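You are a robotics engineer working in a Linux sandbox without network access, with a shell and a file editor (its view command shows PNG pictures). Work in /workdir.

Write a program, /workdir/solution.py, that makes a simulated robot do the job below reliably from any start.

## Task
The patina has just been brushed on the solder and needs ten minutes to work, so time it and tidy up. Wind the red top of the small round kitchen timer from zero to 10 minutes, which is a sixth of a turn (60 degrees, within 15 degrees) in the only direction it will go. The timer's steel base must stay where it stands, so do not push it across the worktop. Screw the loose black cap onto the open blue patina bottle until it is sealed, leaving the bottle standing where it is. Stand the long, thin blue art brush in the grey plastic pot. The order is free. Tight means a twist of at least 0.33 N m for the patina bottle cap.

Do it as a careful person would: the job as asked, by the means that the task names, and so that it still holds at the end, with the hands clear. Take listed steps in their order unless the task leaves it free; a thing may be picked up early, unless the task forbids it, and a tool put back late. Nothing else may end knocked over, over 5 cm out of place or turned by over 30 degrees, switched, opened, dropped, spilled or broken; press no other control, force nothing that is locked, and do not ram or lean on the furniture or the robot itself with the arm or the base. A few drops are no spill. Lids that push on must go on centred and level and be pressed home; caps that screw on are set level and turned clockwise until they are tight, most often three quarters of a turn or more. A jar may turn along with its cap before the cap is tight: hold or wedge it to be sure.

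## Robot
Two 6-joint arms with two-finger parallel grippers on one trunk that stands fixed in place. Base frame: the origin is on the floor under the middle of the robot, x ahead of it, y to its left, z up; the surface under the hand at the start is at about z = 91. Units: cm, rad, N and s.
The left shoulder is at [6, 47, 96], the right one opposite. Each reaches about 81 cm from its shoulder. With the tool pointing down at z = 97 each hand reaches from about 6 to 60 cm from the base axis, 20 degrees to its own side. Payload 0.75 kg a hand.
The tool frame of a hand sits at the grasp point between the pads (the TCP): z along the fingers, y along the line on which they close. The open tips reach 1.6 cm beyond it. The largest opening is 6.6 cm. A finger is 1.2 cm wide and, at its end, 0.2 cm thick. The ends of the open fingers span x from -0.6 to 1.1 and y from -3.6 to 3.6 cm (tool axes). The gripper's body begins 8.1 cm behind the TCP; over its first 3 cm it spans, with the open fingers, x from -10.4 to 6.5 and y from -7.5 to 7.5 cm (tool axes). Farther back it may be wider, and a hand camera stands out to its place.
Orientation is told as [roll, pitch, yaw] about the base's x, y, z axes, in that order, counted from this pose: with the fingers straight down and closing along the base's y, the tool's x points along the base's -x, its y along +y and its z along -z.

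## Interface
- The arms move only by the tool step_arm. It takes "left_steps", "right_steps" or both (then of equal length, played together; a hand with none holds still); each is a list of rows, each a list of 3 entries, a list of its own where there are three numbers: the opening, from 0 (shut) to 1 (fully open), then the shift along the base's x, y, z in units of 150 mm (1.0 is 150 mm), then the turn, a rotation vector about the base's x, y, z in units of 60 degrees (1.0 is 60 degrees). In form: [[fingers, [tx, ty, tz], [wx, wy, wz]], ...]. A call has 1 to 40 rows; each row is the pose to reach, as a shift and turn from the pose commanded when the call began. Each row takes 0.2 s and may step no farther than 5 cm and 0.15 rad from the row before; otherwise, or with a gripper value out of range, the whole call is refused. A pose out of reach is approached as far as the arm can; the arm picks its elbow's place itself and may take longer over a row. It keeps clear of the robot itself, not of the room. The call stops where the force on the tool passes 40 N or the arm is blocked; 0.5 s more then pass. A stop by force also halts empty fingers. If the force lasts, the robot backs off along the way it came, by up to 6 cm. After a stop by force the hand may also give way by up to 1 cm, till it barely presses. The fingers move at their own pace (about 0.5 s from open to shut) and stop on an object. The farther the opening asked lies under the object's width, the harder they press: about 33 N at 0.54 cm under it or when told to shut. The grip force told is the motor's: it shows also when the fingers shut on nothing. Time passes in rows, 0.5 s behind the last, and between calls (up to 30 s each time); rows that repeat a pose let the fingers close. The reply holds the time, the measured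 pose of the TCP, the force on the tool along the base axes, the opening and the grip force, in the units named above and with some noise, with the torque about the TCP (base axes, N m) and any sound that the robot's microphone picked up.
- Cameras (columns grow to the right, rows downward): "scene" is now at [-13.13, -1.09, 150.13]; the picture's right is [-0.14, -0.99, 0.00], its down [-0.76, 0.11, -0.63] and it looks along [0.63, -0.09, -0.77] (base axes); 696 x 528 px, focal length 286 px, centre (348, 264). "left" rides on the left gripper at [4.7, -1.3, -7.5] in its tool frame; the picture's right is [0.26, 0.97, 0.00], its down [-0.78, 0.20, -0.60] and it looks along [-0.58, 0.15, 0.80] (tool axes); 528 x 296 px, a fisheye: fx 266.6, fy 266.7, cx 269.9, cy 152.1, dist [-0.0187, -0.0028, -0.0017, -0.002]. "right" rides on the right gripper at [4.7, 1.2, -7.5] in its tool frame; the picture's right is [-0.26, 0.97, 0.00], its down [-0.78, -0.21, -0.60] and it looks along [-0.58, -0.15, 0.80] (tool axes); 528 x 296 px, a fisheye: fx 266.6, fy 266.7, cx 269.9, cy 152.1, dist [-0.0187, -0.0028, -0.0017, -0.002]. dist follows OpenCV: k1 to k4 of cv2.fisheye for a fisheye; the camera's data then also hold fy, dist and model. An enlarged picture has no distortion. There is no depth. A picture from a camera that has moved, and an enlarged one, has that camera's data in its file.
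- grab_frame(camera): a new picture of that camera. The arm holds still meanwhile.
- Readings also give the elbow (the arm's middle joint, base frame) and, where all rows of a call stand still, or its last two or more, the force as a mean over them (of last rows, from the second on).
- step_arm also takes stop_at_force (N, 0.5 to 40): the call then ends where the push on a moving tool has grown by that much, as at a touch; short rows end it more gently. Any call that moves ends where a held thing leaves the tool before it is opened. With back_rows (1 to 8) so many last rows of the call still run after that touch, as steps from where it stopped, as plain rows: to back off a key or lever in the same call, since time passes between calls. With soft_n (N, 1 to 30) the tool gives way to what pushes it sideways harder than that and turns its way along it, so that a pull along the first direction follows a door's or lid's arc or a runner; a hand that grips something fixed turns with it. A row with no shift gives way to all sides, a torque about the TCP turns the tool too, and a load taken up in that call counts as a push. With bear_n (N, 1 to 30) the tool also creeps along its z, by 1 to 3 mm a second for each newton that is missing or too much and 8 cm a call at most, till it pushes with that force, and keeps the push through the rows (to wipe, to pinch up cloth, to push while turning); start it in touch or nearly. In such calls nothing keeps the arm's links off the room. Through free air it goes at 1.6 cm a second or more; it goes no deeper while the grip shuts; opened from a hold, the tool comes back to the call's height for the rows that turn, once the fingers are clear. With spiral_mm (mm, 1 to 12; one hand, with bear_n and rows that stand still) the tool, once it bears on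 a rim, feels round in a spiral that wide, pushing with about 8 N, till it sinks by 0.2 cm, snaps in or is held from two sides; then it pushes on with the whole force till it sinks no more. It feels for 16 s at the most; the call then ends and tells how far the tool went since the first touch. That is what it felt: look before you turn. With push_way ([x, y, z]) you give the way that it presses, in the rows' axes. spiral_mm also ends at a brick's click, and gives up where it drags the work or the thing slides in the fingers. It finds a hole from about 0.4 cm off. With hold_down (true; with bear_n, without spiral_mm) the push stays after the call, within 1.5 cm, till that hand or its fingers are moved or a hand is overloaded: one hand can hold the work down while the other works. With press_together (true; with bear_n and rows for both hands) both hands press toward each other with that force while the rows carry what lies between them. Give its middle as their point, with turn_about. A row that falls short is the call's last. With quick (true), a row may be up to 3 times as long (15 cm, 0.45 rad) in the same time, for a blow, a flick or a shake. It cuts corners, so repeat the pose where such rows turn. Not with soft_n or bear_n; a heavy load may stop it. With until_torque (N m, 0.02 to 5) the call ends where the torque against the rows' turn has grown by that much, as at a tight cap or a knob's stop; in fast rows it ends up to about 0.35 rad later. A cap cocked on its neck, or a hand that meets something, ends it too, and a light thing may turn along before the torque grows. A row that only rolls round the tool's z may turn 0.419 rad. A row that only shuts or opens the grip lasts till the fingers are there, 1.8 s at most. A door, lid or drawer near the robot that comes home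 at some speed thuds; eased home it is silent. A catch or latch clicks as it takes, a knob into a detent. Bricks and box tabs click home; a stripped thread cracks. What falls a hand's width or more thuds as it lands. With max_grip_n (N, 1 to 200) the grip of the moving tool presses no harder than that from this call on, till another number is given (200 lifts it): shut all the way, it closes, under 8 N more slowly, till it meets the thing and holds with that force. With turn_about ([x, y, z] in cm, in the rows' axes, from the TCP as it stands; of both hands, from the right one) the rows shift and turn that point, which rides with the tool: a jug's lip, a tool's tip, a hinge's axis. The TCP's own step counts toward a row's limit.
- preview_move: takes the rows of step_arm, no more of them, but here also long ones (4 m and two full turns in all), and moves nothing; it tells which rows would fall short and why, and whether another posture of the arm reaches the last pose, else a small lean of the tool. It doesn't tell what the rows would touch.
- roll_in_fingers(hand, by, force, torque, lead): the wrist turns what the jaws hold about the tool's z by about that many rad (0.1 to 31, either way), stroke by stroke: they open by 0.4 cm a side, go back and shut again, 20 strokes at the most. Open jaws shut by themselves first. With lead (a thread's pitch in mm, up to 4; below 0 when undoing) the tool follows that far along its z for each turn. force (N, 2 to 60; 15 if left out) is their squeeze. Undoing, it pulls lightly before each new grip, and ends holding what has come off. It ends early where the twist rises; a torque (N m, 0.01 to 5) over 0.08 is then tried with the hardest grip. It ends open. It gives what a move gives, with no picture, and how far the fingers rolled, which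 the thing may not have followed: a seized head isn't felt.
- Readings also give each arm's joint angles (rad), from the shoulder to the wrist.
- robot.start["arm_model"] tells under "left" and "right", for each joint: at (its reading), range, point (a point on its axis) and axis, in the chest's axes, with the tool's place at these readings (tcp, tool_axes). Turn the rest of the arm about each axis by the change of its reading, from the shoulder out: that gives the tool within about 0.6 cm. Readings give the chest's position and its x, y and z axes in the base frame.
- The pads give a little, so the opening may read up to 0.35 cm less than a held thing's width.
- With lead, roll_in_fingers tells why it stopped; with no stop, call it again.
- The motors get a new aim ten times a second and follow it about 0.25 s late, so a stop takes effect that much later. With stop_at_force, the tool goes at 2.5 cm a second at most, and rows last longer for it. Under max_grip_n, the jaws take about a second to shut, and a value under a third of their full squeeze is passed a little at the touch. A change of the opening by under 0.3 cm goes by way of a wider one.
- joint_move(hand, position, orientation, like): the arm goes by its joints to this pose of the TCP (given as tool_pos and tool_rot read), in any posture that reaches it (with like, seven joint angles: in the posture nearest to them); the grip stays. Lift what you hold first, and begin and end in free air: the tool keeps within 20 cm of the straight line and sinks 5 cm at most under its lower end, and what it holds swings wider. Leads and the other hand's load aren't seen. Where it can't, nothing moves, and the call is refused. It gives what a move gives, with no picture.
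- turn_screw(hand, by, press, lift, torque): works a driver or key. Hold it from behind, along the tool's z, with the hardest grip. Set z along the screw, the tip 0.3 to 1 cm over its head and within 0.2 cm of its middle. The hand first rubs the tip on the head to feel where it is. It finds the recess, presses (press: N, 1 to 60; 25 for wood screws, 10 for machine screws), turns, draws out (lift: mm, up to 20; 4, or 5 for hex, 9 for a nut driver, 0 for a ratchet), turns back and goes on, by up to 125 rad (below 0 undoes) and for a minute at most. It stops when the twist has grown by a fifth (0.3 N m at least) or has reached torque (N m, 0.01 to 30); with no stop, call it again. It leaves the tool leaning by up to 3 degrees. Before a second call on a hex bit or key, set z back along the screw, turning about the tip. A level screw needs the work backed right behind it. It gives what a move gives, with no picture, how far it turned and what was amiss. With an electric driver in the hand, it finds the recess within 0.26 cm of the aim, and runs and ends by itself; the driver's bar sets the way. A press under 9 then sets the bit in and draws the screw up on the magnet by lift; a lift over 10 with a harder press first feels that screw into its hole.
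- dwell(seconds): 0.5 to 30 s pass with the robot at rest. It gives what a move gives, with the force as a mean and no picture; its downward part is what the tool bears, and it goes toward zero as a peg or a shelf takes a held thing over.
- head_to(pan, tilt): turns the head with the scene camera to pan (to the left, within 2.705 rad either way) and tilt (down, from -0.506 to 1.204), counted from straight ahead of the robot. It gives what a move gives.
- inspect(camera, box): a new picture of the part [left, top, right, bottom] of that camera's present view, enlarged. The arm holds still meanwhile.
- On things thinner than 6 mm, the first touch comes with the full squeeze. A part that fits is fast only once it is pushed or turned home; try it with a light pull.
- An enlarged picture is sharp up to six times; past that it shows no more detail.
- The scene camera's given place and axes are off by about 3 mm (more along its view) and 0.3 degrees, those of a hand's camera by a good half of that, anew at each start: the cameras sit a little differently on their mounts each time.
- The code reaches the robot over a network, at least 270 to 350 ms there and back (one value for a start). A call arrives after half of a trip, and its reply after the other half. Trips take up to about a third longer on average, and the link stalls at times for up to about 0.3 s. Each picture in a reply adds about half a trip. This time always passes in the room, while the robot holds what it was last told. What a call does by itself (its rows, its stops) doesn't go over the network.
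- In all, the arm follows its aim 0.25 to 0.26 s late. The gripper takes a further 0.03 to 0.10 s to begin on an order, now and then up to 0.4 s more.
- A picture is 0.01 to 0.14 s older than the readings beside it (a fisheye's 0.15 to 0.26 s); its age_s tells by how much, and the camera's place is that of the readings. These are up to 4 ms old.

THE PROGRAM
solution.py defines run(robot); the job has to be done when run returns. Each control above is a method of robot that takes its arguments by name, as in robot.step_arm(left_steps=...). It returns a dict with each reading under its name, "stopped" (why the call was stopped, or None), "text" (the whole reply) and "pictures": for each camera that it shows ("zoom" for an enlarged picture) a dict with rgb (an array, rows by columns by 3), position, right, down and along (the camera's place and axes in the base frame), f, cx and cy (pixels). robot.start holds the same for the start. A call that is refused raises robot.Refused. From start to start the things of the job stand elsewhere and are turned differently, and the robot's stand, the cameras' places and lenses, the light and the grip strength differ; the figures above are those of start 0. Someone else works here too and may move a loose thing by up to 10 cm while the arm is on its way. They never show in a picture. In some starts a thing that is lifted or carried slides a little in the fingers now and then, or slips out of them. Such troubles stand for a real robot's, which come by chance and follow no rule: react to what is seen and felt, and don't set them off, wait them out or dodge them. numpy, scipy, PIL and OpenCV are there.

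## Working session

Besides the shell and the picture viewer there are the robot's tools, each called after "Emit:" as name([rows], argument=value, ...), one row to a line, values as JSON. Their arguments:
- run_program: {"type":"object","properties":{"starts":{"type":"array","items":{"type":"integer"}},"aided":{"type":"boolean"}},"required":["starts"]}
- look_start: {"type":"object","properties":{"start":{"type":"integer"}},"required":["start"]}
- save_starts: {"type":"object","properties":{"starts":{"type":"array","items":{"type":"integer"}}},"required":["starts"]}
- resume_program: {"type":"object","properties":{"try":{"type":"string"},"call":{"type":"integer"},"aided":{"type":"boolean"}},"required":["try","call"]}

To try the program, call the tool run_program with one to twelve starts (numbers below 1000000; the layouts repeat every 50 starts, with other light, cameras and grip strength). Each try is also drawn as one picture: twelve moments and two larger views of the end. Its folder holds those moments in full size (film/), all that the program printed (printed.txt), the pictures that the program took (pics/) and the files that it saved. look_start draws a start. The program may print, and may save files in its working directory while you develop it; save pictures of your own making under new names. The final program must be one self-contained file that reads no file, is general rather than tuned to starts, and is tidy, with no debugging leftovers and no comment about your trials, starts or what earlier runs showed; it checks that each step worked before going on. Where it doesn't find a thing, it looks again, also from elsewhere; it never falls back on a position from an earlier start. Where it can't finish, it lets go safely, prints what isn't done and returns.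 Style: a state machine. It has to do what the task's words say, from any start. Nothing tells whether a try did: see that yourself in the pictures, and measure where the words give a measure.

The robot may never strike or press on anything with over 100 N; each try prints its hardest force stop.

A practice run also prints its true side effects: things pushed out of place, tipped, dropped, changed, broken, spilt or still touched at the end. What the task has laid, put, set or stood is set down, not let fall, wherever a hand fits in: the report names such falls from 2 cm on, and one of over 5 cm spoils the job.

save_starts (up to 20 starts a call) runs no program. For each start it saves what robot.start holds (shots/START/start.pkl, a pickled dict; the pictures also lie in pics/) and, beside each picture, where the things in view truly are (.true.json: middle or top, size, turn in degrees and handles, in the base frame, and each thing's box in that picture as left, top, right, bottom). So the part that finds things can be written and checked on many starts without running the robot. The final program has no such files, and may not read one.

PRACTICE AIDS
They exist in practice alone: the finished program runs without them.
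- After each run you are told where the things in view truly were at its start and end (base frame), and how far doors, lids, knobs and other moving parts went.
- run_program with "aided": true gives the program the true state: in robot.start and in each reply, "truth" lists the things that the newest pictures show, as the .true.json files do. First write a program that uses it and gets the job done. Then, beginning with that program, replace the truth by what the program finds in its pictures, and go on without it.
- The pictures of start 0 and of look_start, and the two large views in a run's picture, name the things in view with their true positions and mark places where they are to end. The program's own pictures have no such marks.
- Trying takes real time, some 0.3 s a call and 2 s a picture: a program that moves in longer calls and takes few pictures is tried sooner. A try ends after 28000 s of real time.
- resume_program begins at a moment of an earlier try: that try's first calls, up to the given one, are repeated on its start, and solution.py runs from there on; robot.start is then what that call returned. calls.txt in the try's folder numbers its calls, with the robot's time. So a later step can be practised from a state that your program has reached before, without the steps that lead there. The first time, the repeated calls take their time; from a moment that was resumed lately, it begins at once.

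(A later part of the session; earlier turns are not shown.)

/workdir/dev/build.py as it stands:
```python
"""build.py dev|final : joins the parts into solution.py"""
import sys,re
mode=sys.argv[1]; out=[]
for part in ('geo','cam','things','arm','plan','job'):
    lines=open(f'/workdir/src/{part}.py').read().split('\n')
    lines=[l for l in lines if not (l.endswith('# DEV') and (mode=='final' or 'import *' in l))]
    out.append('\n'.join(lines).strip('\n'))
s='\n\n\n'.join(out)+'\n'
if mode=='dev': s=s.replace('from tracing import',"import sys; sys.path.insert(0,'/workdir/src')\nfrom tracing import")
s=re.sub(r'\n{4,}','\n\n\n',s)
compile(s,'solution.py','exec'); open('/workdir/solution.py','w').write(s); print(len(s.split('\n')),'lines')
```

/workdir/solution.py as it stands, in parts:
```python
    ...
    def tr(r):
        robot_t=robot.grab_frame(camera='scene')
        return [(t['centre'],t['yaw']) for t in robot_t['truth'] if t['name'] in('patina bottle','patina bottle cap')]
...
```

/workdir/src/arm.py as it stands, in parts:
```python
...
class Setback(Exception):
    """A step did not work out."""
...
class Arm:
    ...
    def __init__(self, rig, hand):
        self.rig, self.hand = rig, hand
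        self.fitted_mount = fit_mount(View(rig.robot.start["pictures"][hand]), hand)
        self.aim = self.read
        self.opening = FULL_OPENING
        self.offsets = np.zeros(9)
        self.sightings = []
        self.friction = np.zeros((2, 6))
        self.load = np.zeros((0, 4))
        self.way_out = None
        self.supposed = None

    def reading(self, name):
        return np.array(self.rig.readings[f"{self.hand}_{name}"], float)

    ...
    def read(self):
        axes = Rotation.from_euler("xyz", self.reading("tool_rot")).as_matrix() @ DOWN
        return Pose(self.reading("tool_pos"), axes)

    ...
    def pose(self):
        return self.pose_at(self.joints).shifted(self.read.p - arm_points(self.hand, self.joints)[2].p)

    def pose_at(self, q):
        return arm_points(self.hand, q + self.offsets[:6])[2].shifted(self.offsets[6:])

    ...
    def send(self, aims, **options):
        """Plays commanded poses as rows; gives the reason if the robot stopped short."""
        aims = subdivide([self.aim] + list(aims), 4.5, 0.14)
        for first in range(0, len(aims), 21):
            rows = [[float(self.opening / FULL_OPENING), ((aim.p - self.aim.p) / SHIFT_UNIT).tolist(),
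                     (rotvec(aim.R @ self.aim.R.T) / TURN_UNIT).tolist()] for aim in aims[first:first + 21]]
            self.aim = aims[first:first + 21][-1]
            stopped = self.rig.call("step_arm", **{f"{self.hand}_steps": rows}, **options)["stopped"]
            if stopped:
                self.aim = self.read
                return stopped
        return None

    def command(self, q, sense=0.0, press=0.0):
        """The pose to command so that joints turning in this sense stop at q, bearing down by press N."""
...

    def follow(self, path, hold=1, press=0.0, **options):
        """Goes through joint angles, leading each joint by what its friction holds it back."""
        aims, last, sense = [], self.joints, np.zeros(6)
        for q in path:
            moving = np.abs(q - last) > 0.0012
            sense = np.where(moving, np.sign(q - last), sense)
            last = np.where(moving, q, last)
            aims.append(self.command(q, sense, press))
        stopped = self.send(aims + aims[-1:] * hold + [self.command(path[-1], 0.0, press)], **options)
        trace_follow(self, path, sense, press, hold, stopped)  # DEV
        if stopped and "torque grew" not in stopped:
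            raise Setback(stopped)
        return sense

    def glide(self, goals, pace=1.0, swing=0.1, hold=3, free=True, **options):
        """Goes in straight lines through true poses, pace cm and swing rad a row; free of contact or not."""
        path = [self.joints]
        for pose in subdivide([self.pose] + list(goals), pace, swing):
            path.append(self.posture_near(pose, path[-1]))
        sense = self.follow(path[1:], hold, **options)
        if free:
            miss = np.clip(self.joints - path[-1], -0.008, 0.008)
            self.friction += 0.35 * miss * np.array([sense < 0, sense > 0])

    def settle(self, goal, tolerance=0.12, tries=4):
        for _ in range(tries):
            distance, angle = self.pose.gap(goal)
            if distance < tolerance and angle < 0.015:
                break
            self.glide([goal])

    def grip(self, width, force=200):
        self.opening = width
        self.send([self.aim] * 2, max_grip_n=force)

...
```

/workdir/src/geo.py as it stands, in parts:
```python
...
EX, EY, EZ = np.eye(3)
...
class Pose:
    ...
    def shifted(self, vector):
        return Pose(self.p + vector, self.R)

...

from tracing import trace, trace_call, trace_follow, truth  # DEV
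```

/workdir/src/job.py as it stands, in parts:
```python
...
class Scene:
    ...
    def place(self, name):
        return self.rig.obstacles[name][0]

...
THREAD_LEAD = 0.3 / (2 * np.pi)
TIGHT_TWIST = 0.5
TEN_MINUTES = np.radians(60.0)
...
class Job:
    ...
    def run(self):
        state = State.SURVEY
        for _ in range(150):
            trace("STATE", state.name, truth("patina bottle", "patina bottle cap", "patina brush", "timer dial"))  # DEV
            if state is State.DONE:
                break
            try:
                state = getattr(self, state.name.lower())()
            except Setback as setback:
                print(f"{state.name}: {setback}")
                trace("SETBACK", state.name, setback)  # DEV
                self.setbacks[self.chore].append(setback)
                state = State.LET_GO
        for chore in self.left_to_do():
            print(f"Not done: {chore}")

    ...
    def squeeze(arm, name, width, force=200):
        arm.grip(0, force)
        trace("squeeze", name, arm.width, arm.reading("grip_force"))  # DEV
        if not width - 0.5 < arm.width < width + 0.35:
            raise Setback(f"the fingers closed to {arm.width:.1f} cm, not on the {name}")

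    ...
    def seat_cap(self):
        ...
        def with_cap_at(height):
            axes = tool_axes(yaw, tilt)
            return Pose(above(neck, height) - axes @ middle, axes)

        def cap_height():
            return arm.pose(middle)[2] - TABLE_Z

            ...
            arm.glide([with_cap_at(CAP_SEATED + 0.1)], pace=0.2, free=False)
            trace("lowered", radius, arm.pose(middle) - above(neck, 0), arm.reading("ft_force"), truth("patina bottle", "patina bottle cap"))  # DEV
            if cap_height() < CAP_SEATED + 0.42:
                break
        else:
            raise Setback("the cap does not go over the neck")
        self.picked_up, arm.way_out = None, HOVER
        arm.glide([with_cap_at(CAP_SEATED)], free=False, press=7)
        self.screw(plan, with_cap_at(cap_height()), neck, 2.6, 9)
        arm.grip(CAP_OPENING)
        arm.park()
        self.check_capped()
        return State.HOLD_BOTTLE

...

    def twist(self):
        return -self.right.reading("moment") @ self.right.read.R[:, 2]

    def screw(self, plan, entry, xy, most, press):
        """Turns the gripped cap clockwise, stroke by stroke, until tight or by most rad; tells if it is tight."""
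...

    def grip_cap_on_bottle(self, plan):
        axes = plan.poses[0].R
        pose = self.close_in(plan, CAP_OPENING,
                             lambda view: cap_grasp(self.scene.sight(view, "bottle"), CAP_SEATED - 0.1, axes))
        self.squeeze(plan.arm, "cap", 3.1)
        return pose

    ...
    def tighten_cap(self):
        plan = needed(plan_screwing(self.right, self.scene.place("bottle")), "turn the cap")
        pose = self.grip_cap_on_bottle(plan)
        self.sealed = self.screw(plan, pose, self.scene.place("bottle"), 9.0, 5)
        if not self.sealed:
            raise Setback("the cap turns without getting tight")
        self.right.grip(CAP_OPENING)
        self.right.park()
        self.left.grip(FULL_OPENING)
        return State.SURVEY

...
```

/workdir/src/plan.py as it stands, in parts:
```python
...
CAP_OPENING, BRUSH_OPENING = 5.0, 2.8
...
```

```bash
cd /workdir && python3 - <<'E'
import re
s=open('src/job.py').read()
a=s.index('    def twist(self):'); b=s.index('    def grip_cap_on_bottle')
s=s[:a]+'''    def strokes(self, plan, entry, xy, most, press):
        """Turns the gripped cap clockwise by most rad, gripping anew as needed; yields the twist at each step."""
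        arm = self.right
        angle = turned = twist = 0.0

        def at(angle):
            return entry.turned(-angle, xy).shifted(-THREAD_LEAD * min(turned, 3.0) * EZ)

        while turned < most - 0.05:
            if angle > plan.onward - 0.04:
                arm.relax()
                arm.grip(CAP_OPENING)
                back = max(-plan.back, angle - (most - turned) - 0.1, angle - 2.5)
                arm.glide([at(a) for a in np.linspace(angle, back, 8)], swing=0.13)
                arm.settle(at(back), 0.12, 2)
                self.squeeze(arm, "cap", 3.1)
                angle = back
            step = min(0.07 if twist > 0.25 else 0.25, most - turned, plan.onward - angle)
            arm.glide([at(a) for a in np.linspace(angle, angle + step, int(step / 0.065) + 2)[1:]],
                      hold=0, free=False, press=press)
            turned, angle = turned + step, angle + step
            twist = -arm.reading("moment") @ arm.read.R[:, 2]
            trace("screw", angle, turned, "twist", twist, arm.reading("moment"), self.left.reading("moment")[2], arm.reading("ft_force"), arm.pose.p - at(angle).p, screwed())  # DEV
            yield twist

'''+s[b:]
s=s.replace('''        self.screw(plan, with_cap_at(cap_height()), neck, 2.6, 9)
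        arm.grip(CAP_OPENING)
''','''        if max(self.strokes(plan, with_cap_at(cap_height()), neck, 2.5, 9)) > 2:
            raise Setback("the cap jams on the neck")
        arm.relax()
        arm.grip(CAP_OPENING)
''')
s=s.replace('''        self.sealed = self.screw(plan, pose, self.scene.place("bottle"), 9.0, 5)
        if not self.sealed:
            raise Setback("the cap turns without getting tight")
        self.right.grip(CAP_OPENING)
''','''        firm = []
        for twist in self.strokes(plan, pose, self.scene.place("bottle"), 9.0, 5):
            firm = firm + [twist] if twist > SEALING_TWIST + 0.05 else []
            if len(firm) >= 6 or len(firm) >= 3 and twist > SEALING_TWIST + 0.22:
                break
        else:
            raise Setback("the cap turns without getting tight")
        print(f"The cap is tight at {max(firm):.2f} N m")
        self.sealed = True
        self.right.relax()
        self.right.grip(CAP_OPENING)
''')
s=s.replace("TIGHT_TWIST = 0.5","SEALING_TWIST = 0.33")
s=s.replace('''trace("STATE", state.name, truth("patina bottle", "patina bottle cap", "patina brush", "timer dial"))''','trace("STATE", state.name)')
open('src/job.py','w').write(s)
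s=open('src/arm.py').read()
s=s.replace('''            if stopped:
                self.aim = self.read
                return stopped
        return None
''','''            if stopped:
                self.aim = self.command(self.joints)
                raise Setback(stopped)
''').replace('"""Plays commanded poses as rows; gives the reason if the robot stopped short."""','"""Plays commanded poses as rows."""')
s=s.replace('''        stopped = self.send(aims + aims[-1:] * hold + [self.command(path[-1], 0.0, press)], **options)
        trace_follow(self, path, sense, press, hold, stopped)  # DEV
        if stopped and "torque grew" not in stopped:
            raise Setback(stopped)
''','''        self.send(aims + aims[-1:] * hold + [self.command(path[-1], 0.0, press)])
        trace_follow(self, path, sense, press, hold, None)  # DEV
''').replace("def follow(self, path, hold=1, press=0.0, **options):","def follow(self, path, hold=1, press=0.0):")
s=s.replace("hold=3, free=True, **options):","hold=3, free=True, press=0.0):").replace("self.follow(path[1:], hold, **options)","self.follow(path[1:], hold, press)")
s=s.replace('''                self.aim = self.read
                raise Setback(self.rig.readings["stopped"])''','''                self.aim = self.command(self.joints)
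                raise Setback(self.rig.readings["stopped"])''')
s=s.replace('''    def grip(self, width, force=200):''','''    def relax(self):
        """Stops pushing and twisting."""
        self.send([self.command(self.joints)])

    def grip(self, width, force=200):''')
open('src/arm.py','w').write(s)
s=open('src/geo.py').read()
s=s.replace("trace_follow, truth","trace_follow, truth, screwed")
open('src/geo.py','w').write(s)
E
cat > src/tracing.py <<'E'
import numpy as np, os, pickle, re
np.set_printoptions(precision=2,suppress=True,linewidth=250,legacy='1.25')
STATE={'n':0,'t':0,'f':None,'truth':None,'last':{}}
def fmt(x):
    if isinstance(x,(float,np.floating)): return '%.2f'%x
    if isinstance(x,np.ndarray) and x.ndim==0: return '%.2f'%x
    if isinstance(x,np.ndarray): return '['+' '.join(('%.2f'%v).rstrip('0').rstrip('.') if x.dtype.kind=='f' else str(v) for v in x.ravel())+']'
    if isinstance(x,(list,tuple)): return '('+' '.join(fmt(v) for v in x)+')'
    if isinstance(x,dict): return '{'+' '.join(k+':'+fmt(v) for k,v in x.items())+'}'
    return str(x)
def trace(*a):
    if 'runs' not in os.getcwd(): return
    if STATE['f'] is None: STATE['f']=open('trace.txt','w',buffering=1)
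    print('%d %.0f'%(STATE['n'],STATE['t']),*[fmt(x) for x in a],file=STATE['f'])
KNOWN=('t:','left_','right_','chest','head pan','left joints','right joints','taken')
def trace_call(rig,name,args,reply):
    STATE['n']+=1; STATE['t']=reply.get('t',STATE['t'])
    if 'truth' in reply:
        STATE['truth']=reply['truth']
        for t in reply['truth']:
            if 'centre' in t:
                old=STATE['last'].get(t['name']); STATE['last'][t['name']]=t
                if old and np.linalg.norm(np.subtract(old['centre'],t['centre']))>0.8 and min(np.linalg.norm(np.subtract(rig.readings[h+'_tool_pos'],t['centre'])) for h in('left','right'))>7:
                    trace('MOVED',t['name'],np.array(old['centre']),np.array(t['centre']),old.get('yaw'),t.get('yaw'),t.get('tilt'))
    extra=[l for l in reply['text'].split('\n') if not l.startswith(KNOWN) and 'times; it has' not in l]
    if extra or reply.get('stopped'): trace('  !',name,extra or reply.get('stopped'))
def truth(*names):
    out=[]
    for t in STATE['truth'] or []:
        if t['name'] in names and 'centre' in t: out.append((t['name'].split()[-1],np.array(t['centre']+[t.get('yaw',t.get('now')),t.get('tilt') or 0],float)))
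    return out
def screwed():
    T={t['name']:t for t in STATE['truth'] or []}
    if 'patina bottle' in T and 'patina bottle cap' in T:
        b,c=T['patina bottle'],T['patina bottle cap']
        STATE.setdefault('rel0',b['yaw']-c['yaw']-14)
        return 'rel',int((b['yaw']-c['yaw']-STATE['rel0'])%360),'z',c['centre'][2]-b['centre'][2],'b',np.array(b['centre']+[b['yaw'],b['tilt']],float)
def trace_follow(arm,path,sense,press,hold,stopped):
    if 'runs' not in os.getcwd(): return
    trace('   glide',arm.hand,np.round((arm.joints-path[-1])*1000).astype(int),sense.astype(int),arm.pose.p-arm.pose_at(path[-1]).p,'F',arm.reading('ft_force'))
    with open('follow.pkl','ab') as f:
        pickle.dump(dict(hand=arm.hand,path=np.array(path),sense=sense,press=press,hold=hold,stopped=stopped,q=arm.joints,aim=(arm.aim.p,arm.aim.R),F=arm.reading('ft_force'),M=arm.reading('moment'),fr=arm.friction.copy(),w=arm.width,op=arm.opening),f)
E
cat > dev/tr.sh <<'E'
#!/bin/bash
# usage: tr.sh run-folder-glob [egrep pattern] : compact trace
for d in /workdir/runs/$1; do echo "== $(basename $d)"; if [ -n "$2" ]; then grep -E "$2" $d/trace.txt; else grep -v "   glide\|   look\|   spot\|in pot" $d/trace.txt; fi | sed -e "s/  */ /g" | cut -c1-${3:-170}; done
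E
python3 dev/build.py dev
```

```text
1687 lines
```

Emit:
run_program(starts=[0,5,7,13], aided=true)

```text
start 0: the program ran to its end; ended at 369 s after 253 calls; force stops 0; side effects: none; picture: runs/020_start0/film.png
truly, at the start (base frame, cm): timer dial middle [36.9, 5.0, 95.8], turned to 0.0 degrees (shut 0.0, open 355.0); patina bottle middle [50.2, -22.7, 98.4], turned -128.0 degrees; patina brush middle [68.0, 33.5, 91.5], turned -2.0 degrees; brush pot top [44.2, 29.3, 91.4], turned -25.0 degrees; kitchen timer middle [36.9, 5.0, 92.7], turned 146.0 degrees; brush pot middle [44.2, 29.3, 96.0], turned -25.0 degrees; patina bottle cap middle [42.0, -30.0, 91.8], turned -90.0 degrees; heart suncatcher middle [59.3, 12.0, 91.2], turned -82.0 degrees; leaf suncatcher middle [61.9, 23.4, 91.2], turned -96.0 degrees; supply unit drawer middle [51.4, 8.0, 78.8], slid to 0.0 (shut 0.0, open 47.5)
truly, at the end (base frame, cm): timer dial middle [36.9, 4.9, 95.8], turned to 61.1 degrees (shut 0.0, open 355.0); patina bottle middle [50.0, -22.8, 98.4], turned -135.0 degrees; patina brush middle [46.5, 27.4, 101.3], turned -34.0 degrees; brush pot top [44.2, 29.3, 91.4], turned -25.0 degrees; kitchen timer middle [36.9, 4.9, 92.7], turned 147.0 degrees; brush pot middle [44.2, 29.3, 96.0], turned -25.0 degrees; grinder switch middle [55.9, 69.4, 95.7], turned to -7.0 degrees (shut -7.0, open 7.0); patina bottle cap middle [50.0, -22.8, 105.4], turned 12.0 degrees
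truly, parts that move: timer dial turns from 0 (shut) to 355 (open) degrees: 0 at the start, 0 to 62.8 on the way, 61.1 at the end; supply unit drawer slides from 0 (shut) to 475 (open) mm: 0 at the start, 0 to 0 on the way, 0 at the end; grinder switch turns from -7 (shut) to 7 (open) degrees: -7 at the start, -7 to -7 on the way, -7 at the end; towel unit drawer slides from 0 (shut) to 475 (open) mm: 0 at the start, 0 to 0 on the way, 0 at the end; spray trigger turns from 0 (shut) to 20 (open) degrees: -0 at the start, -0 to -0 on the way, -0 at the end; top tool unit drawer slides from 0 (shut) to 475 (open) mm: 0 at the start, 0 to 0 on the way, 0 at the end; light box power button slides from 0 (shut) to 2 (open) mm: -0 at the start, -0 to -0 on the way, -0 at the end; diamond bit turns from 0 (shut) to 360 (open) degrees: 0 at the start, 0 to 0 on the way, 0 at the end
SEAT_CAP: the right hand cannot reach [ 49.5 -21.7 111.3]
The cap is tight at 0.68 N m

start 5: the program ran to its end; ended at 408 s after 277 calls; force stops 0; side effects: none; picture: runs/020_start5/film.png
truly, at the start (base frame, cm): timer dial middle [27.6, 5.9, 95.8], turned to 0.0 degrees (shut 0.0, open 355.0); patina bottle middle [49.5, -6.8, 98.4], turned -45.0 degrees; patina brush middle [63.0, 38.5, 91.5], turned -2.0 degrees; brush pot top [41.8, 21.0, 91.4], turned -50.0 degrees; kitchen timer middle [27.6, 5.9, 92.7], turned 25.0 degrees; brush pot middle [41.8, 21.0, 96.0], turned -50.0 degrees; patina bottle cap middle [37.0, -25.0, 91.8], turned -90.0 degrees; heart suncatcher middle [54.3, 17.0, 91.2], turned -82.0 degrees; leaf suncatcher middle [56.9, 28.5, 91.2], turned -96.0 degrees; supply unit drawer middle [46.4, 13.0, 78.8], slid to 0.0 (shut 0.0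, open 47.5)
truly, at the end (base frame, cm): timer dial middle [27.6, 5.9, 95.8], turned to 59.8 degrees (shut 0.0, open 355.0); patina bottle middle [49.2, -8.5, 98.4], turned -59.0 degrees; patina brush middle [44.0, 19.1, 101.3], turned -34.0 degrees; brush pot top [41.8, 21.0, 91.4], turned -50.0 degrees; kitchen timer middle [27.6, 5.9, 92.7], turned 24.0 degrees; grinder switch middle [50.9, 74.4, 95.7], turned to -7.0 degrees (shut -7.0, open 7.0); brush pot middle [41.8, 21.0, 96.0], turned -50.0 degrees
truly, parts that move: timer dial turns from 0 (shut) to 355 (open) degrees: 0 at the start, 0 to 61.6 on the way, 59.8 at the end; supply unit drawer slides from 0 (shut) to 475 (open) mm: 0 at the start, 0 to 0 on the way, 0 at the end; towel unit drawer slides from 0 (shut) to 475 (open) mm: 0 at the start, 0 to 0 on the way, 0 at the end; grinder switch turns from -7 (shut) to 7 (open) degrees: -7 at the start, -7 to -7 on the way, -7 at the end; mixer tap spout turns from 0 (shut) to 60 (open) degrees: 0 at the start, 0 to 0 on the way, 0 at the end; light box power button slides from 0 (shut) to 2 (open) mm: -0 at the start, -0 to -0 on the way, -0 at the end; top tool unit drawer slides from 0 (shut) to 475 (open) mm: 0 at the start, 0 to 0 on the way, 0 at the end; spray trigger turns from 0 (shut) to 20 (open) degrees: -0 at the start, -0 to -0 on the way, -0 at the end
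SEAT_CAP: the cap does not go over the neck
HOLD_BOTTLE: joint_move was refused: it found no way there; nothing moved
HOLD_BOTTLE: joint_move was refused: it found no way there; nothing moved
HOLD_BOTTLE: joint_move was refused: it found no way there; nothing moved
HOLD_BOTTLE: joint_move was refused: it found no way there; nothing moved
Not done: cap

start 7: the program ran to its end; ended at 234 s after 239 calls; force stops 0; side effects: none; picture: runs/020_start7/film.png
truly, at the start (base frame, cm): timer dial middle [41.6, 6.4, 95.8], turned to 0.0 degrees (shut 0.0, open 355.0); patina bottle middle [30.3, -19.4, 98.4], turned -127.0 degrees; patina brush middle [63.0, 43.5, 91.5], turned -2.0 degrees; brush pot top [31.6, 41.5, 91.4], turned 165.0 degrees; kitchen timer middle [41.6, 6.4, 92.7], turned 72.0 degrees; brush pot middle [31.6, 41.5, 96.0], turned 165.0 degrees; heart suncatcher middle [54.3, 22.0, 91.2], turned -82.0 degrees; patina bottle cap middle [37.0, -20.0, 91.8], turned -90.0 degrees; leaf suncatcher middle [56.9, 33.5, 91.2], turned -96.0 degrees; supply unit drawer middle [46.4, 18.0, 78.8], slid to 0.0 (shut 0.0, open 47.5); bluebird suncatcher middle [66.3, -53.2, 92.3], turned -88.0 degrees
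truly, at the end (base frame, cm): timer dial middle [41.6, 6.6, 95.8], turned to 59.2 degrees (shut 0.0, open 355.0); patina bottle middle [30.3, -19.4, 98.4], turned -127.0 degrees; patina brush middle [53.9, 44.6, 91.5], turned 6.0 degrees; brush pot top [31.6, 41.5, 91.4], turned 165.0 degrees; kitchen timer middle [41.6, 6.6, 92.7], turned 68.0 degrees; brush pot middle [31.6, 41.5, 96.0], turned 165.0 degrees; grinder switch middle [50.9, 79.4, 95.7], turned to -7.0 degrees (shut -7.0, open 7.0)
truly, parts that move: timer dial turns from 0 (shut) to 355 (open) degrees: 0 at the start, 0 to 60.9 on the way, 59.2 at the end; supply unit drawer slides from 0 (shut) to 475 (open) mm: 0 at the start, 0 to 0 on the way, 0 at the end; grinder switch turns from -7 (shut) to 7 (open) degrees: -7 at the start, -7 to -7 on the way, -7 at the end; towel unit drawer slides from 0 (shut) to 475 (open) mm: 0 at the start, 0 to 0 on the way, 0 at the end; spray trigger turns from 0 (shut) to 20 (open) degrees: -0 at the start, -0 to -0 on the way, -0 at the end; light box power button slides from 0 (shut) to 2 (open) mm: -0 at the start, -0 to -0 on the way, -0 at the end; top tool unit drawer slides from 0 (shut) to 475 (open) mm: 0 at the start, 0 to 0 on the way, 0 at the end
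PICK_CAP: no way was found to pick up the cap
PICK_CAP: no way was found to pick up the cap
PICK_CAP: no way was found to pick up the cap
PICK_CAP: no way was found to pick up the cap
PICK_CAP: no way was found to pick up the cap
FETCH_BRUSH: no way was found to reach the brush
FETCH_BRUSH: no way was found to reach the brush
FETCH_BRUSH: no way was found to reach the brush
PICK_BRUSH: the fingers closed to 0.0 cm, not on the brush
STAND_BRUSH: joint_move was refused: it found no way there; nothing moved
Not done: cap
Not done: brush

start 13: the program ran to its end; ended at 878 s after 519 calls; force stops 0; side effects: none; picture: runs/020_start13/film.png
truly, at the start (base frame, cm): timer dial middle [28.2, 1.4, 95.8], turned to 0.0 degrees (shut 0.0, open 355.0); patina bottle middle [44.2, -6.2, 98.4], turned -170.0 degrees; patina brush middle [63.0, 38.5, 91.5], turned -2.0 degrees; brush pot top [43.5, 12.7, 91.4], turned -9.0 degrees; kitchen timer middle [28.2, 1.4, 92.7], turned -20.0 degrees; brush pot middle [43.5, 12.7, 96.0], turned -9.0 degrees; patina bottle cap middle [37.0, -25.0, 91.8], turned -90.0 degrees; heart suncatcher middle [54.3, 17.0, 91.2], turned -82.0 degrees; leaf suncatcher middle [56.9, 28.5, 91.2], turned -96.0 degrees; supply unit drawer middle [46.4, 13.0, 78.8], slid to 0.0 (shut 0.0, open 47.5); bluebird suncatcher middle [66.3, -58.2, 92.3], turned -88.0 degrees
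truly, at the end (base frame, cm): timer dial middle [28.2, 1.4, 95.8], turned to 59.6 degrees (shut 0.0, open 355.0); patina bottle middle [47.6, -6.1, 98.4], turned -152.0 degrees; patina brush middle [45.7, 14.7, 101.3], turned 42.0 degrees; brush pot top [43.5, 12.7, 91.4], turned -10.0 degrees; kitchen timer middle [28.2, 1.4, 92.7], turned -20.0 degrees; grinder switch middle [50.9, 74.4, 95.7], turned to -7.0 degrees (shut -7.0, open 7.0)
truly, parts that move: timer dial turns from 0 (shut) to 355 (open) degrees: 0 at the start, 0 to 61.3 on the way, 59.6 at the end; supply unit drawer slides from 0 (shut) to 475 (open) mm: 0 at the start, 0 to 0 on the way, 0 at the end; grinder switch turns from -7 (shut) to 7 (open) degrees: -7 at the start, -7 to -7 on the way, -7 at the end; towel unit drawer slides from 0 (shut) to 475 (open) mm: 0 at the start, 0 to 0 on the way, 0 at the end; mixer tap spout turns from 0 (shut) to 60 (open) degrees: 0 at the start, 0 to 0 on the way, 0 at the end; spray trigger turns from 0 (shut) to 20 (open) degrees: -0 at the start, -0 to -0 on the way, -0 at the end; top tool unit drawer slides from 0 (shut) to 475 (open) mm: 0 at the start, 0 to 0 on the way, 0 at the end; light box power button slides from 0 (shut) to 2 (open) mm: -0 at the start, -0 to -0 on the way, -0 at the end
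SEAT_CAP: the cap does not go over the neck
SEAT_CAP: the cap does not go over the neck
SEAT_CAP: the cap does not go over the neck
SEAT_CAP: the cap does not go over the neck
TIGHTEN_CAP: stopped in row 5 (right hand): the held thing left the tool; the commanded pose is now the measured one
Not done: cap
```

```bash
cd /workdir && bash dev/tr.sh 020_start0 | head -90
```

```text
== 020_start0
0 0 STATE SURVEY
16 10 survey {timer:[37.31 4.69] pot:[44.4 28.87] bottle:[50.49 -23.16] cap:[42.22 -30.43]} False ([65.4 33.16 91.45] [1 -0.02 0])
16 10 STATE PICK_CAP
16 10 plan turn the cap right 1.20 [0.49 0.28 1.05 0 1.52 0] tilt 0.30 {cost:1.20 tilt:0.30 back:1.50 onward:1.50}
16 10 plan pick up the cap right 0.04 [0.47 -0.06 1.96 -0.09 0.95 0.29] tilt 0.30 {cost:0.04}
22 24 sight cap [0 -0.03] 0.88
24 27 sight cap [0 -0] 0.88
25 31 closed in [-0.04 -0.1 0]
26 32 squeeze cap 2.94 32.50
27 34 STATE SEAT_CAP
29 34 held [0.03 -0.02 1.24] [17.26 16.97] 0.81 2.94
29 34 plan set the cap on right 1.21 [0.5 0.27 1.06 0.02 1.49 0.04] tilt 0.30 {cost:1.21 tilt:0.30 back:1.60 onward:1.60}
35 40 sight bottle [-0.02 0] 0.69
36 40 held [0.03 -0.01 1.25] [17.26 16.4] 0.82 2.94
39 46 held [0.08 -0.01 1.23] [17.26 16.4] 0.85 2.94
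43 55 over [0 0.06 16.11] ((bottle [50.2 -22.7 98.4 -128 0]) (cap [50.1 -22.7 107.1 -75 1]))
44 59 lowered 0.00 [0.01 -0.06 14.65] [-4.1 -2.2 -5.6] ((bottle [50.1 -22.8 98.4 -128 0]) (cap [50.2 -22.8 105.7 -75 0]))
46 62 screw 0.25 0.25 twist 0.08 [0.16 -0.37 0.09] 0.01 [1.1 -0.4 6.2] [-0.01 -0.09 0.01] (rel 14 z 7.20 b [50.1 -22.8 98.4 -129 0])
47 64 screw 0.50 0.50 twist 0.07 [0.21 -0.43 0.13] 0.05 [3.9 1 7.3] [-0.04 -0.09 0.01] (rel 28 z 7.20 b [50.1 -22.8 98.4 -129 0])
48 66 screw 0.75 0.75 twist 0.08 [0.03 -0.13 0.1] 0.05 [5.8 3.6 11.5] [-0.06 -0.12 0] (rel 42 z 7.20 b [50.1 -22.8 98.4 -129 0])
49 68 screw 1.00 1.00 twist 0.03 [0.12 -0.71 0.15] 0.03 [-15.9 -10.5 -6.1] [-0.05 -0.13 0.01] (rel 57 z 7.20 b [50.1 -22.7 98.4 -129 0])
50 70 screw 1.25 1.25 twist 0.05 [-0.06 -0.27 0.09] 0.00 [-8.7 -5.9 0.1] [-0.04 -0.09 -0.01] (rel 70 z 7.20 b [50.1 -22.7 98.4 -130 0])
51 72 screw 1.50 1.50 twist 0.07 [-0.02 0.01 0.07] 0.01 [-0.1 0.1 6.8] [-0.07 -0.06 -0.01] (rel 84 z 7.20 b [50.1 -22.7 98.4 -131 0])
52 73 screw 1.60 1.60 twist 0.06 [-0.1 0.01 0.05] 0.00 [1.9 0.7 9.8] [-0.08 -0.04 -0.01] (rel 89 z 7.20 b [50.1 -22.7 98.4 -131 0])
56 82 squeeze cap 2.92 32.60
57 84 screw 0.85 1.85 twist -0.02 [-0.05 -0.05 -0.03] 0.06 [2.8 2.4 7.6] [-0.08 -0.01 0.03] (rel 102 z 7.10 b [50.1 -22.7 98.4 -133 0])
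58 86 screw 1.10 2.10 twist -0.01 [0.4 -0.59 0.18] 0.02 [-15.8 -11.4 0] [-0.08 -0.03 0.03] (rel 115 z 7.10 b [50 -22.7 98.4 -134 0])
59 87 screw 1.35 2.35 twist 0.05 [0.12 -0.07 0.09] -0.07 [-7.6 -6.3 2.6] [-0.05 0.03 0.04] (rel 129 z 7.10 b [50.1 -22.6 98.4 -134 0])
60 89 screw 1.50 2.50 twist 0.08 [0.38 -0.26 0.21] -0.07 [-5.1 -4.1 2.9] [-0.05 0.02 0.04] (rel 137 z 7.10 b [50.1 -22.6 98.4 -134 0])
62 91 SETBACK SEAT_CAP the right hand cannot reach [ 49.5 -21.7 111.3]
62 91 STATE LET_GO
64 96 STATE SURVEY
74 96 survey {timer:[37.31 4.69] pot:[44.4 28.87] bottle:[50.32 -23.08]} True ([65.4 33.16 91.45] [1 -0.02 0])
74 96 STATE HOLD_BOTTLE
74 96 STATE FETCH_BOTTLE
74 96 plan shift the bottle right 1.20 [0.5 0.27 1.07 0.02 1.49 0.05] tilt 0.30 {cost:1.20}
78 106 sight bottle [0.05 -0.02] 0.70
80 110 sight bottle [0.01 0] 0.75
81 114 closed in [-0.03 -0.08 0.09]
82 116 squeeze cap 2.96 33.50
83 118 MOVED patina bottle [50 -22.7 98.4] [50 -22.7 99.3] -134.00 -134.00 0
84 118 lifted [-0.04 -0.09 0.99] [-0.11 0.04] [-2.35 5.55]
85 122 MOVED patina bottle [50 -22.7 99.3] [47.7 -17.1 99.3] -134.00 -134.00 0
86 124 MOVED patina bottle [47.7 -17.1 99.3] [47.7 -17.1 98.4] -134.00 -134.00 0
90 130 capped? [48.01 -17.45] 0.39 0.84
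90 130 STATE HOLD_BOTTLE
94 137 plan hold the bottle left 0.67 [1.05 0.72 1.26 0.66 -0.43 -0.55] tilt 1.50 {cost:0.67}
100 143 capped? [48 -17.45] 0.38 0.84
100 143 side [0.04 -0.03] 0.38 0.01
104 153 squeeze bottle 4.91 9.30
105 155 squeeze bottle 4.85 32.00
106 155 capped? [47.91 -17.52] 0.33 0.74
106 155 STATE TIGHTEN_CAP
106 155 plan turn the cap right 1.27 [0.59 0.31 1 0.09 1.52 -0.18] tilt 0.30 {cost:1.27 tilt:0.30 back:1.30 onward:1.20}
111 160 sight bottle [0.09 0.06] 0.66
113 163 sight bottle [-0.02 0] 0.69
115 169 closed in [0.05 -0.06 -0.08]
116 171 squeeze cap 2.91 33.30
117 172 screw 0.25 0.25 twist 0.02 [0.5 -0.29 0.09] -0.04 [-14.3 -10.9 -4] [-0.11 -0.13 -0.05] (rel 151 z 7.10 b [47.5 -17.1 98.4 -135 1])
118 174 screw 0.50 0.50 twist 0.04 [0.29 -0.13 0.11] -0.07 [1 -0.9 2.2] [-0.02 -0.05 -0.05] (rel 166 z 7.10 b [47.6 -17.1 98.4 -134 0])
119 176 screw 0.75 0.75 twist 0.02 [0.19 -0.16 0.07] -0.05 [-2.6 -2.8 -0.4] [-0.02 -0.09 -0.04] (rel 180 z 7.10 b [47.6 -17.1 98.4 -134 0])
120 178 screw 1.00 1.00 twist 0.03 [0.37 -0.25 0.15] -0.07 [-5.7 -6.9 0.7] [0.01 -0.1 -0.05] (rel 195 z 7.00 b [47.6 -17.1 98.4 -134 0])
121 180 screw 1.20 1.20 twist 0.03 [0.14 -0.07 0.08] -0.04 [3.3 1.7 4.4] [0.02 -0.09 -0.05] (rel 206 z 7.00 b [47.6 -17.1 98.4 -134 0])
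128 195 squeeze cap 2.94 32.80
129 196 screw -1.05 1.45 twist 0.02 [-0.48 0.23 0.14] -0.09 [17 8.3 15] [0.02 -0.03 0.08] (rel 220 z 7.00 b [47.7 -17 98.4 -134 0])
130 198 screw -0.80 1.70 twist 0.09 [-0.42 0.25 0.18] -0.12 [17.2 8.9 16.5] [0.03 -0.03 0.06] (rel 234 z 7.00 b [47.7 -17 98.4 -134 0])
131 200 screw -0.55 1.95 twist 0.25 [-0.15 0.35 0.37] -0.24 [11.8 5.8 12.2] [-0.01 -0.05 0.05] (rel 248 z 7.00 b [47.7 -17 98.4 -134 0])
132 202 screw -0.30 2.20 twist 0.52 [0.03 0.26 0.63] -0.41 [7.9 2.4 8.9] [-0.06 -0.02 0.04] (rel 260 z 7.00 b [47.7 -17 98.4 -135 0])
133 204 screw -0.23 2.27 twist 0.57 [-0.19 -0.03 0.56] -0.45 [6.3 4.4 8.1] [-0.13 -0 0.05] (rel 263 z 7.00 b [47.6 -17 98.4 -136 0])
134 205 screw -0.16 2.34 twist 0.68 [-0.42 0.42 0.76] -0.52 [13.3 9 14.6] [-0.11 0.02 0.04] (rel 267 z 7.00 b [47.6 -17 98.4 -136 0])
139 213 STATE SURVEY
154 223 survey {timer:[37.31 4.69] pot:[44.4 28.87] bottle:[47.88 -17.4]} True ([65.4 33.16 91.45] [1 -0.02 0])
154 223 STATE RETURN_BOTTLE
154 223 plan shift the bottle right 1.20 [0.62 0.3 1.01 0.02 1.51 0.05] tilt 0.30 {cost:1.20}
159 235 sight bottle [0.14 0.02] 0.55
162 240 sight bottle [-0.01 -0.01] 0.59
163 243 closed in [0.04 0.03 -0.04]
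164 245 squeeze cap 2.94 33.30
165 248 MOVED patina bottle [47.7 -17 98.4] [47.5 -17 99.2] -136.00 -136.00 1
166 248 lifted [-0.05 0.07 0.72] [-0.1 -0.13] [2.3 -5.69]
167 252 MOVED patina bottle [47.5 -17 99.2] [49.9 -22.7 99.2] -136.00 -135.00 0
168 254 MOVED patina bottle [49.9 -22.7 99.2] [50 -22.8 98.4] -135.00 -135.00 0
172 259 capped? [50.32 -23.28] 0.40 0.75
172 259 STATE SURVEY
182 259 survey {timer:[37.31 4.69] pot:[44.41 28.88] bottle:[50.34 -23.29]} True ([65.4 33.16 91.45] [1 -0.02 0])
182 259 STATE PICK_BRUSH
182 259 plan pick up the brush left 1.47 [0.23 0.64 0.95 -0.03 1.14 0.24] tilt 0.40 {cost:1.47 distance:13.50}
188 275 brush None 1.00
192 282 brush None 1.00
```

```bash
cd /workdir && bash dev/tr.sh 020_start5 | head -75
```

```text
== 020_start5
0 0 STATE SURVEY
16 10 survey {timer:[27.47 6.28] pot:[41.52 21.36] bottle:[49.16 -6.47] cap:[36.6 -24.53]} False ([63.11 39.1 91.45] [1 -0.02 0])
16 10 STATE PICK_CAP
16 10 plan turn the cap right 2.16 [0.75 0.39 0.97 0 1.25 0] tilt 0.54 {cost:2.16 tilt:0.54 back:0.70 onward:0.70}
16 10 plan pick up the cap right 0.00 [0.63 -0.28 2.27 0 0.61 0] tilt 0.54 {cost:0.00}
23 26 sight cap [-0.03 -0.1] 0.85
25 29 sight cap [-0.06 0.01] 0.88
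27 34 closed in [0.02 -0.03 -0.04]
28 36 squeeze cap 2.92 33.30
29 38 STATE SEAT_CAP
31 38 held [0.07 0 1.48] [30.82 29.39] 0.82 2.92
31 38 plan set the cap on right 2.15 [0.75 0.35 1.01 0.01 1.24 0.07] tilt 0.54 {cost:2.15 tilt:0.54 back:0.80 onward:0.80}
39 49 sight bottle [-0.05 0.03] 0.56
40 49 held [0.06 -0 1.46] [30.82 30.25] 0.69 2.92
43 53 held [0.08 0.01 1.45] [30.82 30.25] 0.73 2.92
46 60 over [0.05 -0.04 16.1] ((bottle [49.5 -6.8 98.4 -45 0]) (cap [49.3 -7 107.3 -83 0]))
47 63 lowered 0.00 [0.03 -0.06 15.38] [5.7 5.6 7.6] ((bottle [49.5 -6.8 98.4 -45 0]) (cap [49.3 -7.1 106.6 -83 1]))
49 72 circled [-0 -0.22 15.44] ((bottle [49.6 -7.2 98.4 -46 0]) (cap [49.3 -7.2 106.6 -83 0]))
50 74 lowered 0.14 [0.04 -0.1 15.42] [3.9 2.7 5.3] ((bottle [49.6 -7.1 98.4 -46 0]) (cap [49.3 -7.1 106.6 -83 1]))
52 83 circled [0.09 -0.23 15.43] ((bottle [49.8 -7.4 98.4 -35 0]) (cap [49.3 -7.2 106.6 -83 0]))
53 85 lowered 0.25 [0.15 -0.12 15.45] [5.1 4.1 5.9] ((bottle [49.8 -7.3 98.4 -35 1]) (cap [49.4 -7.1 106.6 -83 1]))
55 94 circled [0.27 -0.32 15.45] ((bottle [50 -7.5 98.4 -20 1]) (cap [49.5 -7.3 106.6 -83 0]))
56 96 lowered 0.37 [0.15 -0.24 15.47] [6.7 3.6 6.4] ((bottle [49.9 -7.6 98.4 -20 0]) (cap [49.4 -7.3 106.6 -84 1]))
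58 105 circled [-0.05 -0.05 15.45] ((bottle [50 -7.6 98.4 -18 0]) (cap [49.2 -7.1 106.6 -83 1]))
59 107 lowered 0.20 [-0.04 -0.02 15.48] [0.8 0.9 3.8] ((bottle [50 -7.6 98.4 -18 0]) (cap [49.2 -7.1 106.6 -83 1]))
59 107 SETBACK SEAT_CAP the cap does not go over the neck
59 107 STATE LET_GO
70 130 STATE SURVEY
81 130 survey {timer:[27.47 6.28] pot:[41.51 21.36] bottle:[49.63 -7.3] cap:[36.8 -24.98]} False ([63.11 39.1 91.45] [1 -0.02 0])
81 130 STATE PICK_CAP
81 130 plan turn the cap right 2.16 [0.71 0.37 0.99 0.04 1.24 0.02] tilt 0.54 {cost:2.16 tilt:0.54 back:0.70 onward:0.80}
81 130 plan pick up the cap right 0.00 [0.56 -0.3 2.28 0.09 0.62 -0.06] tilt 0.54 {cost:0.00}
88 146 sight cap [-0.04 -0.07] 0.92
90 149 sight cap [-0.02 -0.02] 0.92
91 153 closed in [-0.01 -0.01 0.06]
92 154 squeeze cap 2.95 33.00
93 156 STATE SEAT_CAP
95 156 held [0.14 0 1.74] [30.98 29.54] 0.81 2.94
95 156 plan set the cap on right 2.16 [0.71 0.36 0.99 0.04 1.24 0.02] tilt 0.54 {cost:2.16 tilt:0.54 back:0.70 onward:0.80}
103 167 sight bottle [-0.02 0.04] 0.53
104 167 held [0.15 0 1.86] [30.98 30.4] 0.69 2.94
107 171 held [0.18 -0.01 1.91] [30.98 30.12] 0.73 2.94
111 180 over [0.09 -0.02 16.19] ((bottle [50 -7.6 98.4 -18 0]) (cap [49.9 -7.8 107.4 -87 0]))
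112 183 lowered 0.00 [0.07 0.05 15.39] [0.5 -1.4 -0.8] ((bottle [50 -7.6 98.4 -18 0]) (cap [49.9 -7.8 106.6 -87 1]))
114 192 circled [0.07 -0.03 14.45] ((bottle [49.8 -7.9 98.4 -32 0]) (cap [49.8 -7.8 105.7 -87 0]))
115 194 lowered 0.14 [0.07 0.02 14.46] [15.1 13.3 9.7] ((bottle [49.9 -7.8 98.4 -32 0]) (cap [49.8 -7.8 105.7 -87 1]))
117 198 screw 0.25 0.25 twist -0.00 [0.42 -0.39 0.09] 0.01 [-0.2 -2.3 5.7] [-0.05 -0.13 -0.01] (rel 14 z 7.30 b [49.8 -7.9 98.4 -34 1])
118 200 screw 0.50 0.50 twist 0.01 [-0.2 0.14 -0.07] 0.00 [5.1 5.3 12.1] [-0.13 -0.21 0.01] (rel 27 z 7.30 b [49.8 -8 98.4 -36 1])
119 202 screw 0.75 0.75 twist 0.02 [-0.15 0.11 -0.06] -0.01 [6.3 5.9 12] [-0.06 -0.18 0] (rel 40 z 7.20 b [49.8 -8 98.4 -37 1])
120 203 screw 0.80 0.80 twist -0.04 [0.06 -0.09 -0.01] 0.00 [1.3 0 7.9] [-0.09 -0.2 0] (rel 42 z 7.20 b [49.8 -8 98.4 -38 1])
126 215 squeeze cap 2.95 33.40
127 217 screw -0.45 1.05 twist -0.01 [-0.21 0.39 0.17] 0.02 [14.1 7.8 17.9] [0 -0.26 -0.07] (rel 48 z 7.20 b [49.7 -8.3 98.4 -46 0])
128 219 screw -0.20 1.30 twist 0.01 [-0.13 0.35 0.14] 0.02 [6.2 3.7 13] [-0.09 -0.28 -0.04] (rel 57 z 7.20 b [49.6 -8.3 98.4 -52 1])
129 221 screw 0.05 1.55 twist 0.13 [-0.2 -0.03 0.05] 0.00 [0.4 0.5 8.6] [-0.18 -0.29 -0.01] (rel 69 z 7.20 b [49.5 -8.3 98.4 -54 0])
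130 223 screw 0.30 1.80 twist -0.01 [0.02 0.05 0.01] 0.02 [-5.8 -5.9 2.1] [-0.16 -0.33 0.01] (rel 82 z 7.20 b [49.5 -8.2 98.4 -55 0])
131 225 screw 0.55 2.05 twist 0.01 [0.11 -0.16 0.05] -0.01 [-1.7 -4 5.3] [-0.04 -0.28 -0.01] (rel 97 z 7.20 b [49.5 -8.2 98.4 -55 1])
132 226 screw 0.80 2.30 twist 0.04 [0.17 -0.47 0.15] 0.00 [-8.6 -11.9 -1.1] [-0.05 -0.29 0.01] (rel 110 z 7.20 b [49.5 -8.2 98.4 -56 1])
137 236 squeeze cap 2.94 32.90
138 238 screw 0.70 2.50 twist -0.09 [0.31 -0.09 0.07] -0.03 [-0.1 -0.1 6.1] [-0.16 -0.12 0.06] (rel 119 z 7.20 b [49.3 -8.1 98.4 -59 2])
144 246 capped? [48.85 -8.14] 0.44 0.91
144 246 STATE HOLD_BOTTLE
148 252 plan hold the bottle left 0.23 [0.91 0.53 1.62 0.02 -0.53 0] tilt 1.50 {cost:0.23}
148 252 SETBACK HOLD_BOTTLE joint_move was refused: it found no way there; nothing moved
148 252 STATE LET_GO
150 256 STATE SURVEY
160 256 survey {timer:[27.47 6.28] pot:[41.52 21.36] bottle:[48.84 -8.15]} True ([63.11 39.1 91.45] [1 -0.02 0])
160 256 STATE HOLD_BOTTLE
160 256 plan hold the bottle left 0.24 [0.91 0.53 1.62 0.02 -0.53 0] tilt 1.50 {cost:0.24}
162 266 SETBACK HOLD_BOTTLE joint_move was refused: it found no way there; nothing moved
162 266 STATE LET_GO
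164 271 STATE SURVEY
174 271 survey {timer:[27.47 6.28] pot:[41.52 21.36] bottle:[48.85 -8.15]} True ([63.11 39.1 91.45] [1 -0.02 0])
174 271 STATE HOLD_BOTTLE
174 271 plan hold the bottle left 0.23 [0.91 0.53 1.62 0.02 -0.53 0] tilt 1.50 {cost:0.23}
```

```bash
cd /workdir && bash dev/tr.sh 020_start0 | tail -n +91; bash dev/tr.sh 020_start7 | grep -v "STATE" | awk '$1<30 || $1>95' | head -40
```

```text
194 287 closed in [-0.06 0.08 -0.04]
195 289 squeeze brush 0.63 33.60
196 291 STATE STAND_BRUSH
196 291 plan stand the brush in the pot left 0.72 [0.5 -0.31 2.24 0.53 -0.49 -0.46] tilt 1.64 {cost:0.72}
204 300 held brush [12.68 -0.06 -3.77] None ([44.49 28.89] 0.83) [44.41 28.88] ((brush [48.4 27.9 117.8 -19 71]))
207 308 in [-0.15 0.15 0.17] ((brush [47 28.5 105.4 -18 71]) (pot [44.2 29.3 96 -25 0]))
209 312 STATE SURVEY
223 322 survey {timer:[37.31 4.68] pot:[44.37 28.89] bottle:[50.34 -23.29] brush:[44.37 28.89]} True None
223 322 STATE WIND_TIMER
223 322 plan wind the timer left 0.19 [0.92 0.62 0.8 0.06 1.7 0.53] tilt 0.00 {cost:0.19 angle:1.08}
230 336 sight timer [-0.09 -0.02] 1.00
232 339 sight timer [-0.02 -0] 1.00
233 343 closed in [-0.02 0.08 0.1]
234 344 squeeze timer 6.07 32.80
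236 351 wound 62.00 [2.7 -4.3 9.9] [-0 0.05 -0.05]
243 362 dial ((61.00 0.76) (0.50 0.38) (37.00 0.20)) None None
243 362 dial 61.00 ((dial [36.9 4.9 95.8 61.7 0]) (timer [36.9 4.9 92.7 147 0]))
243 362 STATE SURVEY
253 362 survey {timer:[37.34 4.61] pot:[44.38 28.89] bottle:[50.34 -23.29] brush:[44.38 28.89]} True None
253 362 STATE DONE
== 020_start7
17 7 survey {timer:[41.58 6.56] pot:[31.52 41.46] bottle:[30.02 -19.08]} False ([70.22 -35.22 91.45] [-0.04 -1 0])
20 17 plan turn the cap right 0.00 [0.87 0.05 1.31 -0.03 1.76 0.02] tilt 0.00 {cost:0.00 tilt:0.00 back:2.80 onward:2.80}
20 17 SETBACK PICK_CAP no way was found to pick up the cap
102 75 survey {timer:[41.58 6.57] pot:[31.51 41.45] bottle:[30.02 -19.08]} False ([70.22 -35.22 91.45] [-0.05 -1 0])
102 75 SETBACK FETCH_BRUSH no way was found to reach the brush
115 75 survey {timer:[41.59 6.57] pot:[31.51 41.45] bottle:[30.02 -19.08]} False ([70.22 -35.22 91.45] [-0.04 -1 0])
115 75 SETBACK FETCH_BRUSH no way was found to reach the brush
128 75 survey {timer:[41.58 6.57] pot:[31.51 41.45] bottle:[30.02 -19.08]} False ([70.22 -35.22 91.45] [-0.04 -1 0])
128 75 SETBACK FETCH_BRUSH no way was found to reach the brush
141 75 survey {timer:[41.59 6.57] pot:[31.51 41.45] bottle:[30.02 -19.08]} False ([63.02 43.46 91.45] [1 -0.02 0])
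141 75 plan pick up the brush left 0.90 [0.07 0.6 0.99 -0.01 1.25 0.05] tilt 0.30 {cost:0.90 distance:13.50}
144 110 MOVED cotton bud [88.1 47.2 91.2] [88.1 51 91.2] -9.00 -2.00 0
145 110 MOVED cotton bud [88.1 51 91.2] [88.1 47.2 91.2] -2.00 -9.00 0
145 110 MOVED cotton bud [88.1 47.2 91.2] [88.1 51 91.2] -9.00 -2.00 0
146 114 MOVED patina brush [63 43.5 91.5] [54 45.2 91.5] -2.00 0.00 0
146 114 MOVED cotton bud [88.1 51 91.2] [88.1 47.2 91.2] -2.00 -9.00 0
146 114 MOVED cotton bud [88.1 47.2 91.2] [88.1 51 91.2] -9.00 -2.00 0
147 114 MOVED cotton bud [88.1 51 91.2] [87.5 49.3 91.2] -2.00 7.00 0
147 114 MOVED cotton bud [87.5 49.3 91.2] [88.1 47.2 91.2] 7.00 -9.00 0
147 114 MOVED cotton bud [88.1 47.2 91.2] [88.1 51 91.2] -9.00 -2.00 0
147 114 MOVED cotton bud [88.1 51 91.2] [87.5 52.8 91.2] -2.00 4.00 0
147 114 brush None 0.00
148 117 MOVED cotton bud [87.5 52.8 91.2] [87.5 49.3 91.2] 4.00 7.00 0
148 117 MOVED cotton bud [87.5 49.3 91.2] [88.1 47.2 91.2] 7.00 -9.00 0
148 117 MOVED cotton bud [88.1 47.2 91.2] [88.1 51 91.2] -9.00 -2.00 0
148 117 MOVED cotton bud [88.1 51 91.2] [87.5 52.8 91.2] -2.00 4.00 0
149 117 MOVED cotton bud [87.5 52.8 91.2] [87.5 49.3 91.2] 4.00 7.00 0
149 117 MOVED cotton bud [87.5 49.3 91.2] [88.1 47.2 91.2] 7.00 -9.00 0
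149 117 MOVED cotton bud [88.1 47.2 91.2] [88.1 51 91.2] -9.00 -2.00 0
149 117 MOVED cotton bud [88.1 51 91.2] [87.5 52.8 91.2] -2.00 4.00 0
149 117 brush None 0.00
150 120 MOVED cotton bud [87.5 52.8 91.2] [87.5 49.3 91.2] 4.00 7.00 0
150 120 MOVED cotton bud [87.5 49.3 91.2] [88.1 47.2 91.2] 7.00 -9.00 0
150 120 MOVED cotton bud [88.1 47.2 91.2] [88.1 51 91.2] -9.00 -2.00 0
150 120 MOVED cotton bud [88.1 51 91.2] [87.5 52.8 91.2] -2.00 4.00 0
150 120 closed in [0.01 -0.11 0.03]
151 122 MOVED cotton bud [87.5 52.8 91.2] [87.5 49.3 91.2] 4.00 7.00 0
151 122 MOVED cotton bud [87.5 49.3 91.2] [88.1 47.2 91.2] 7.00 -9.00 0
151 122 MOVED cotton bud [88.1 47.2 91.2] [88.1 51 91.2] -9.00 -2.00 0
```

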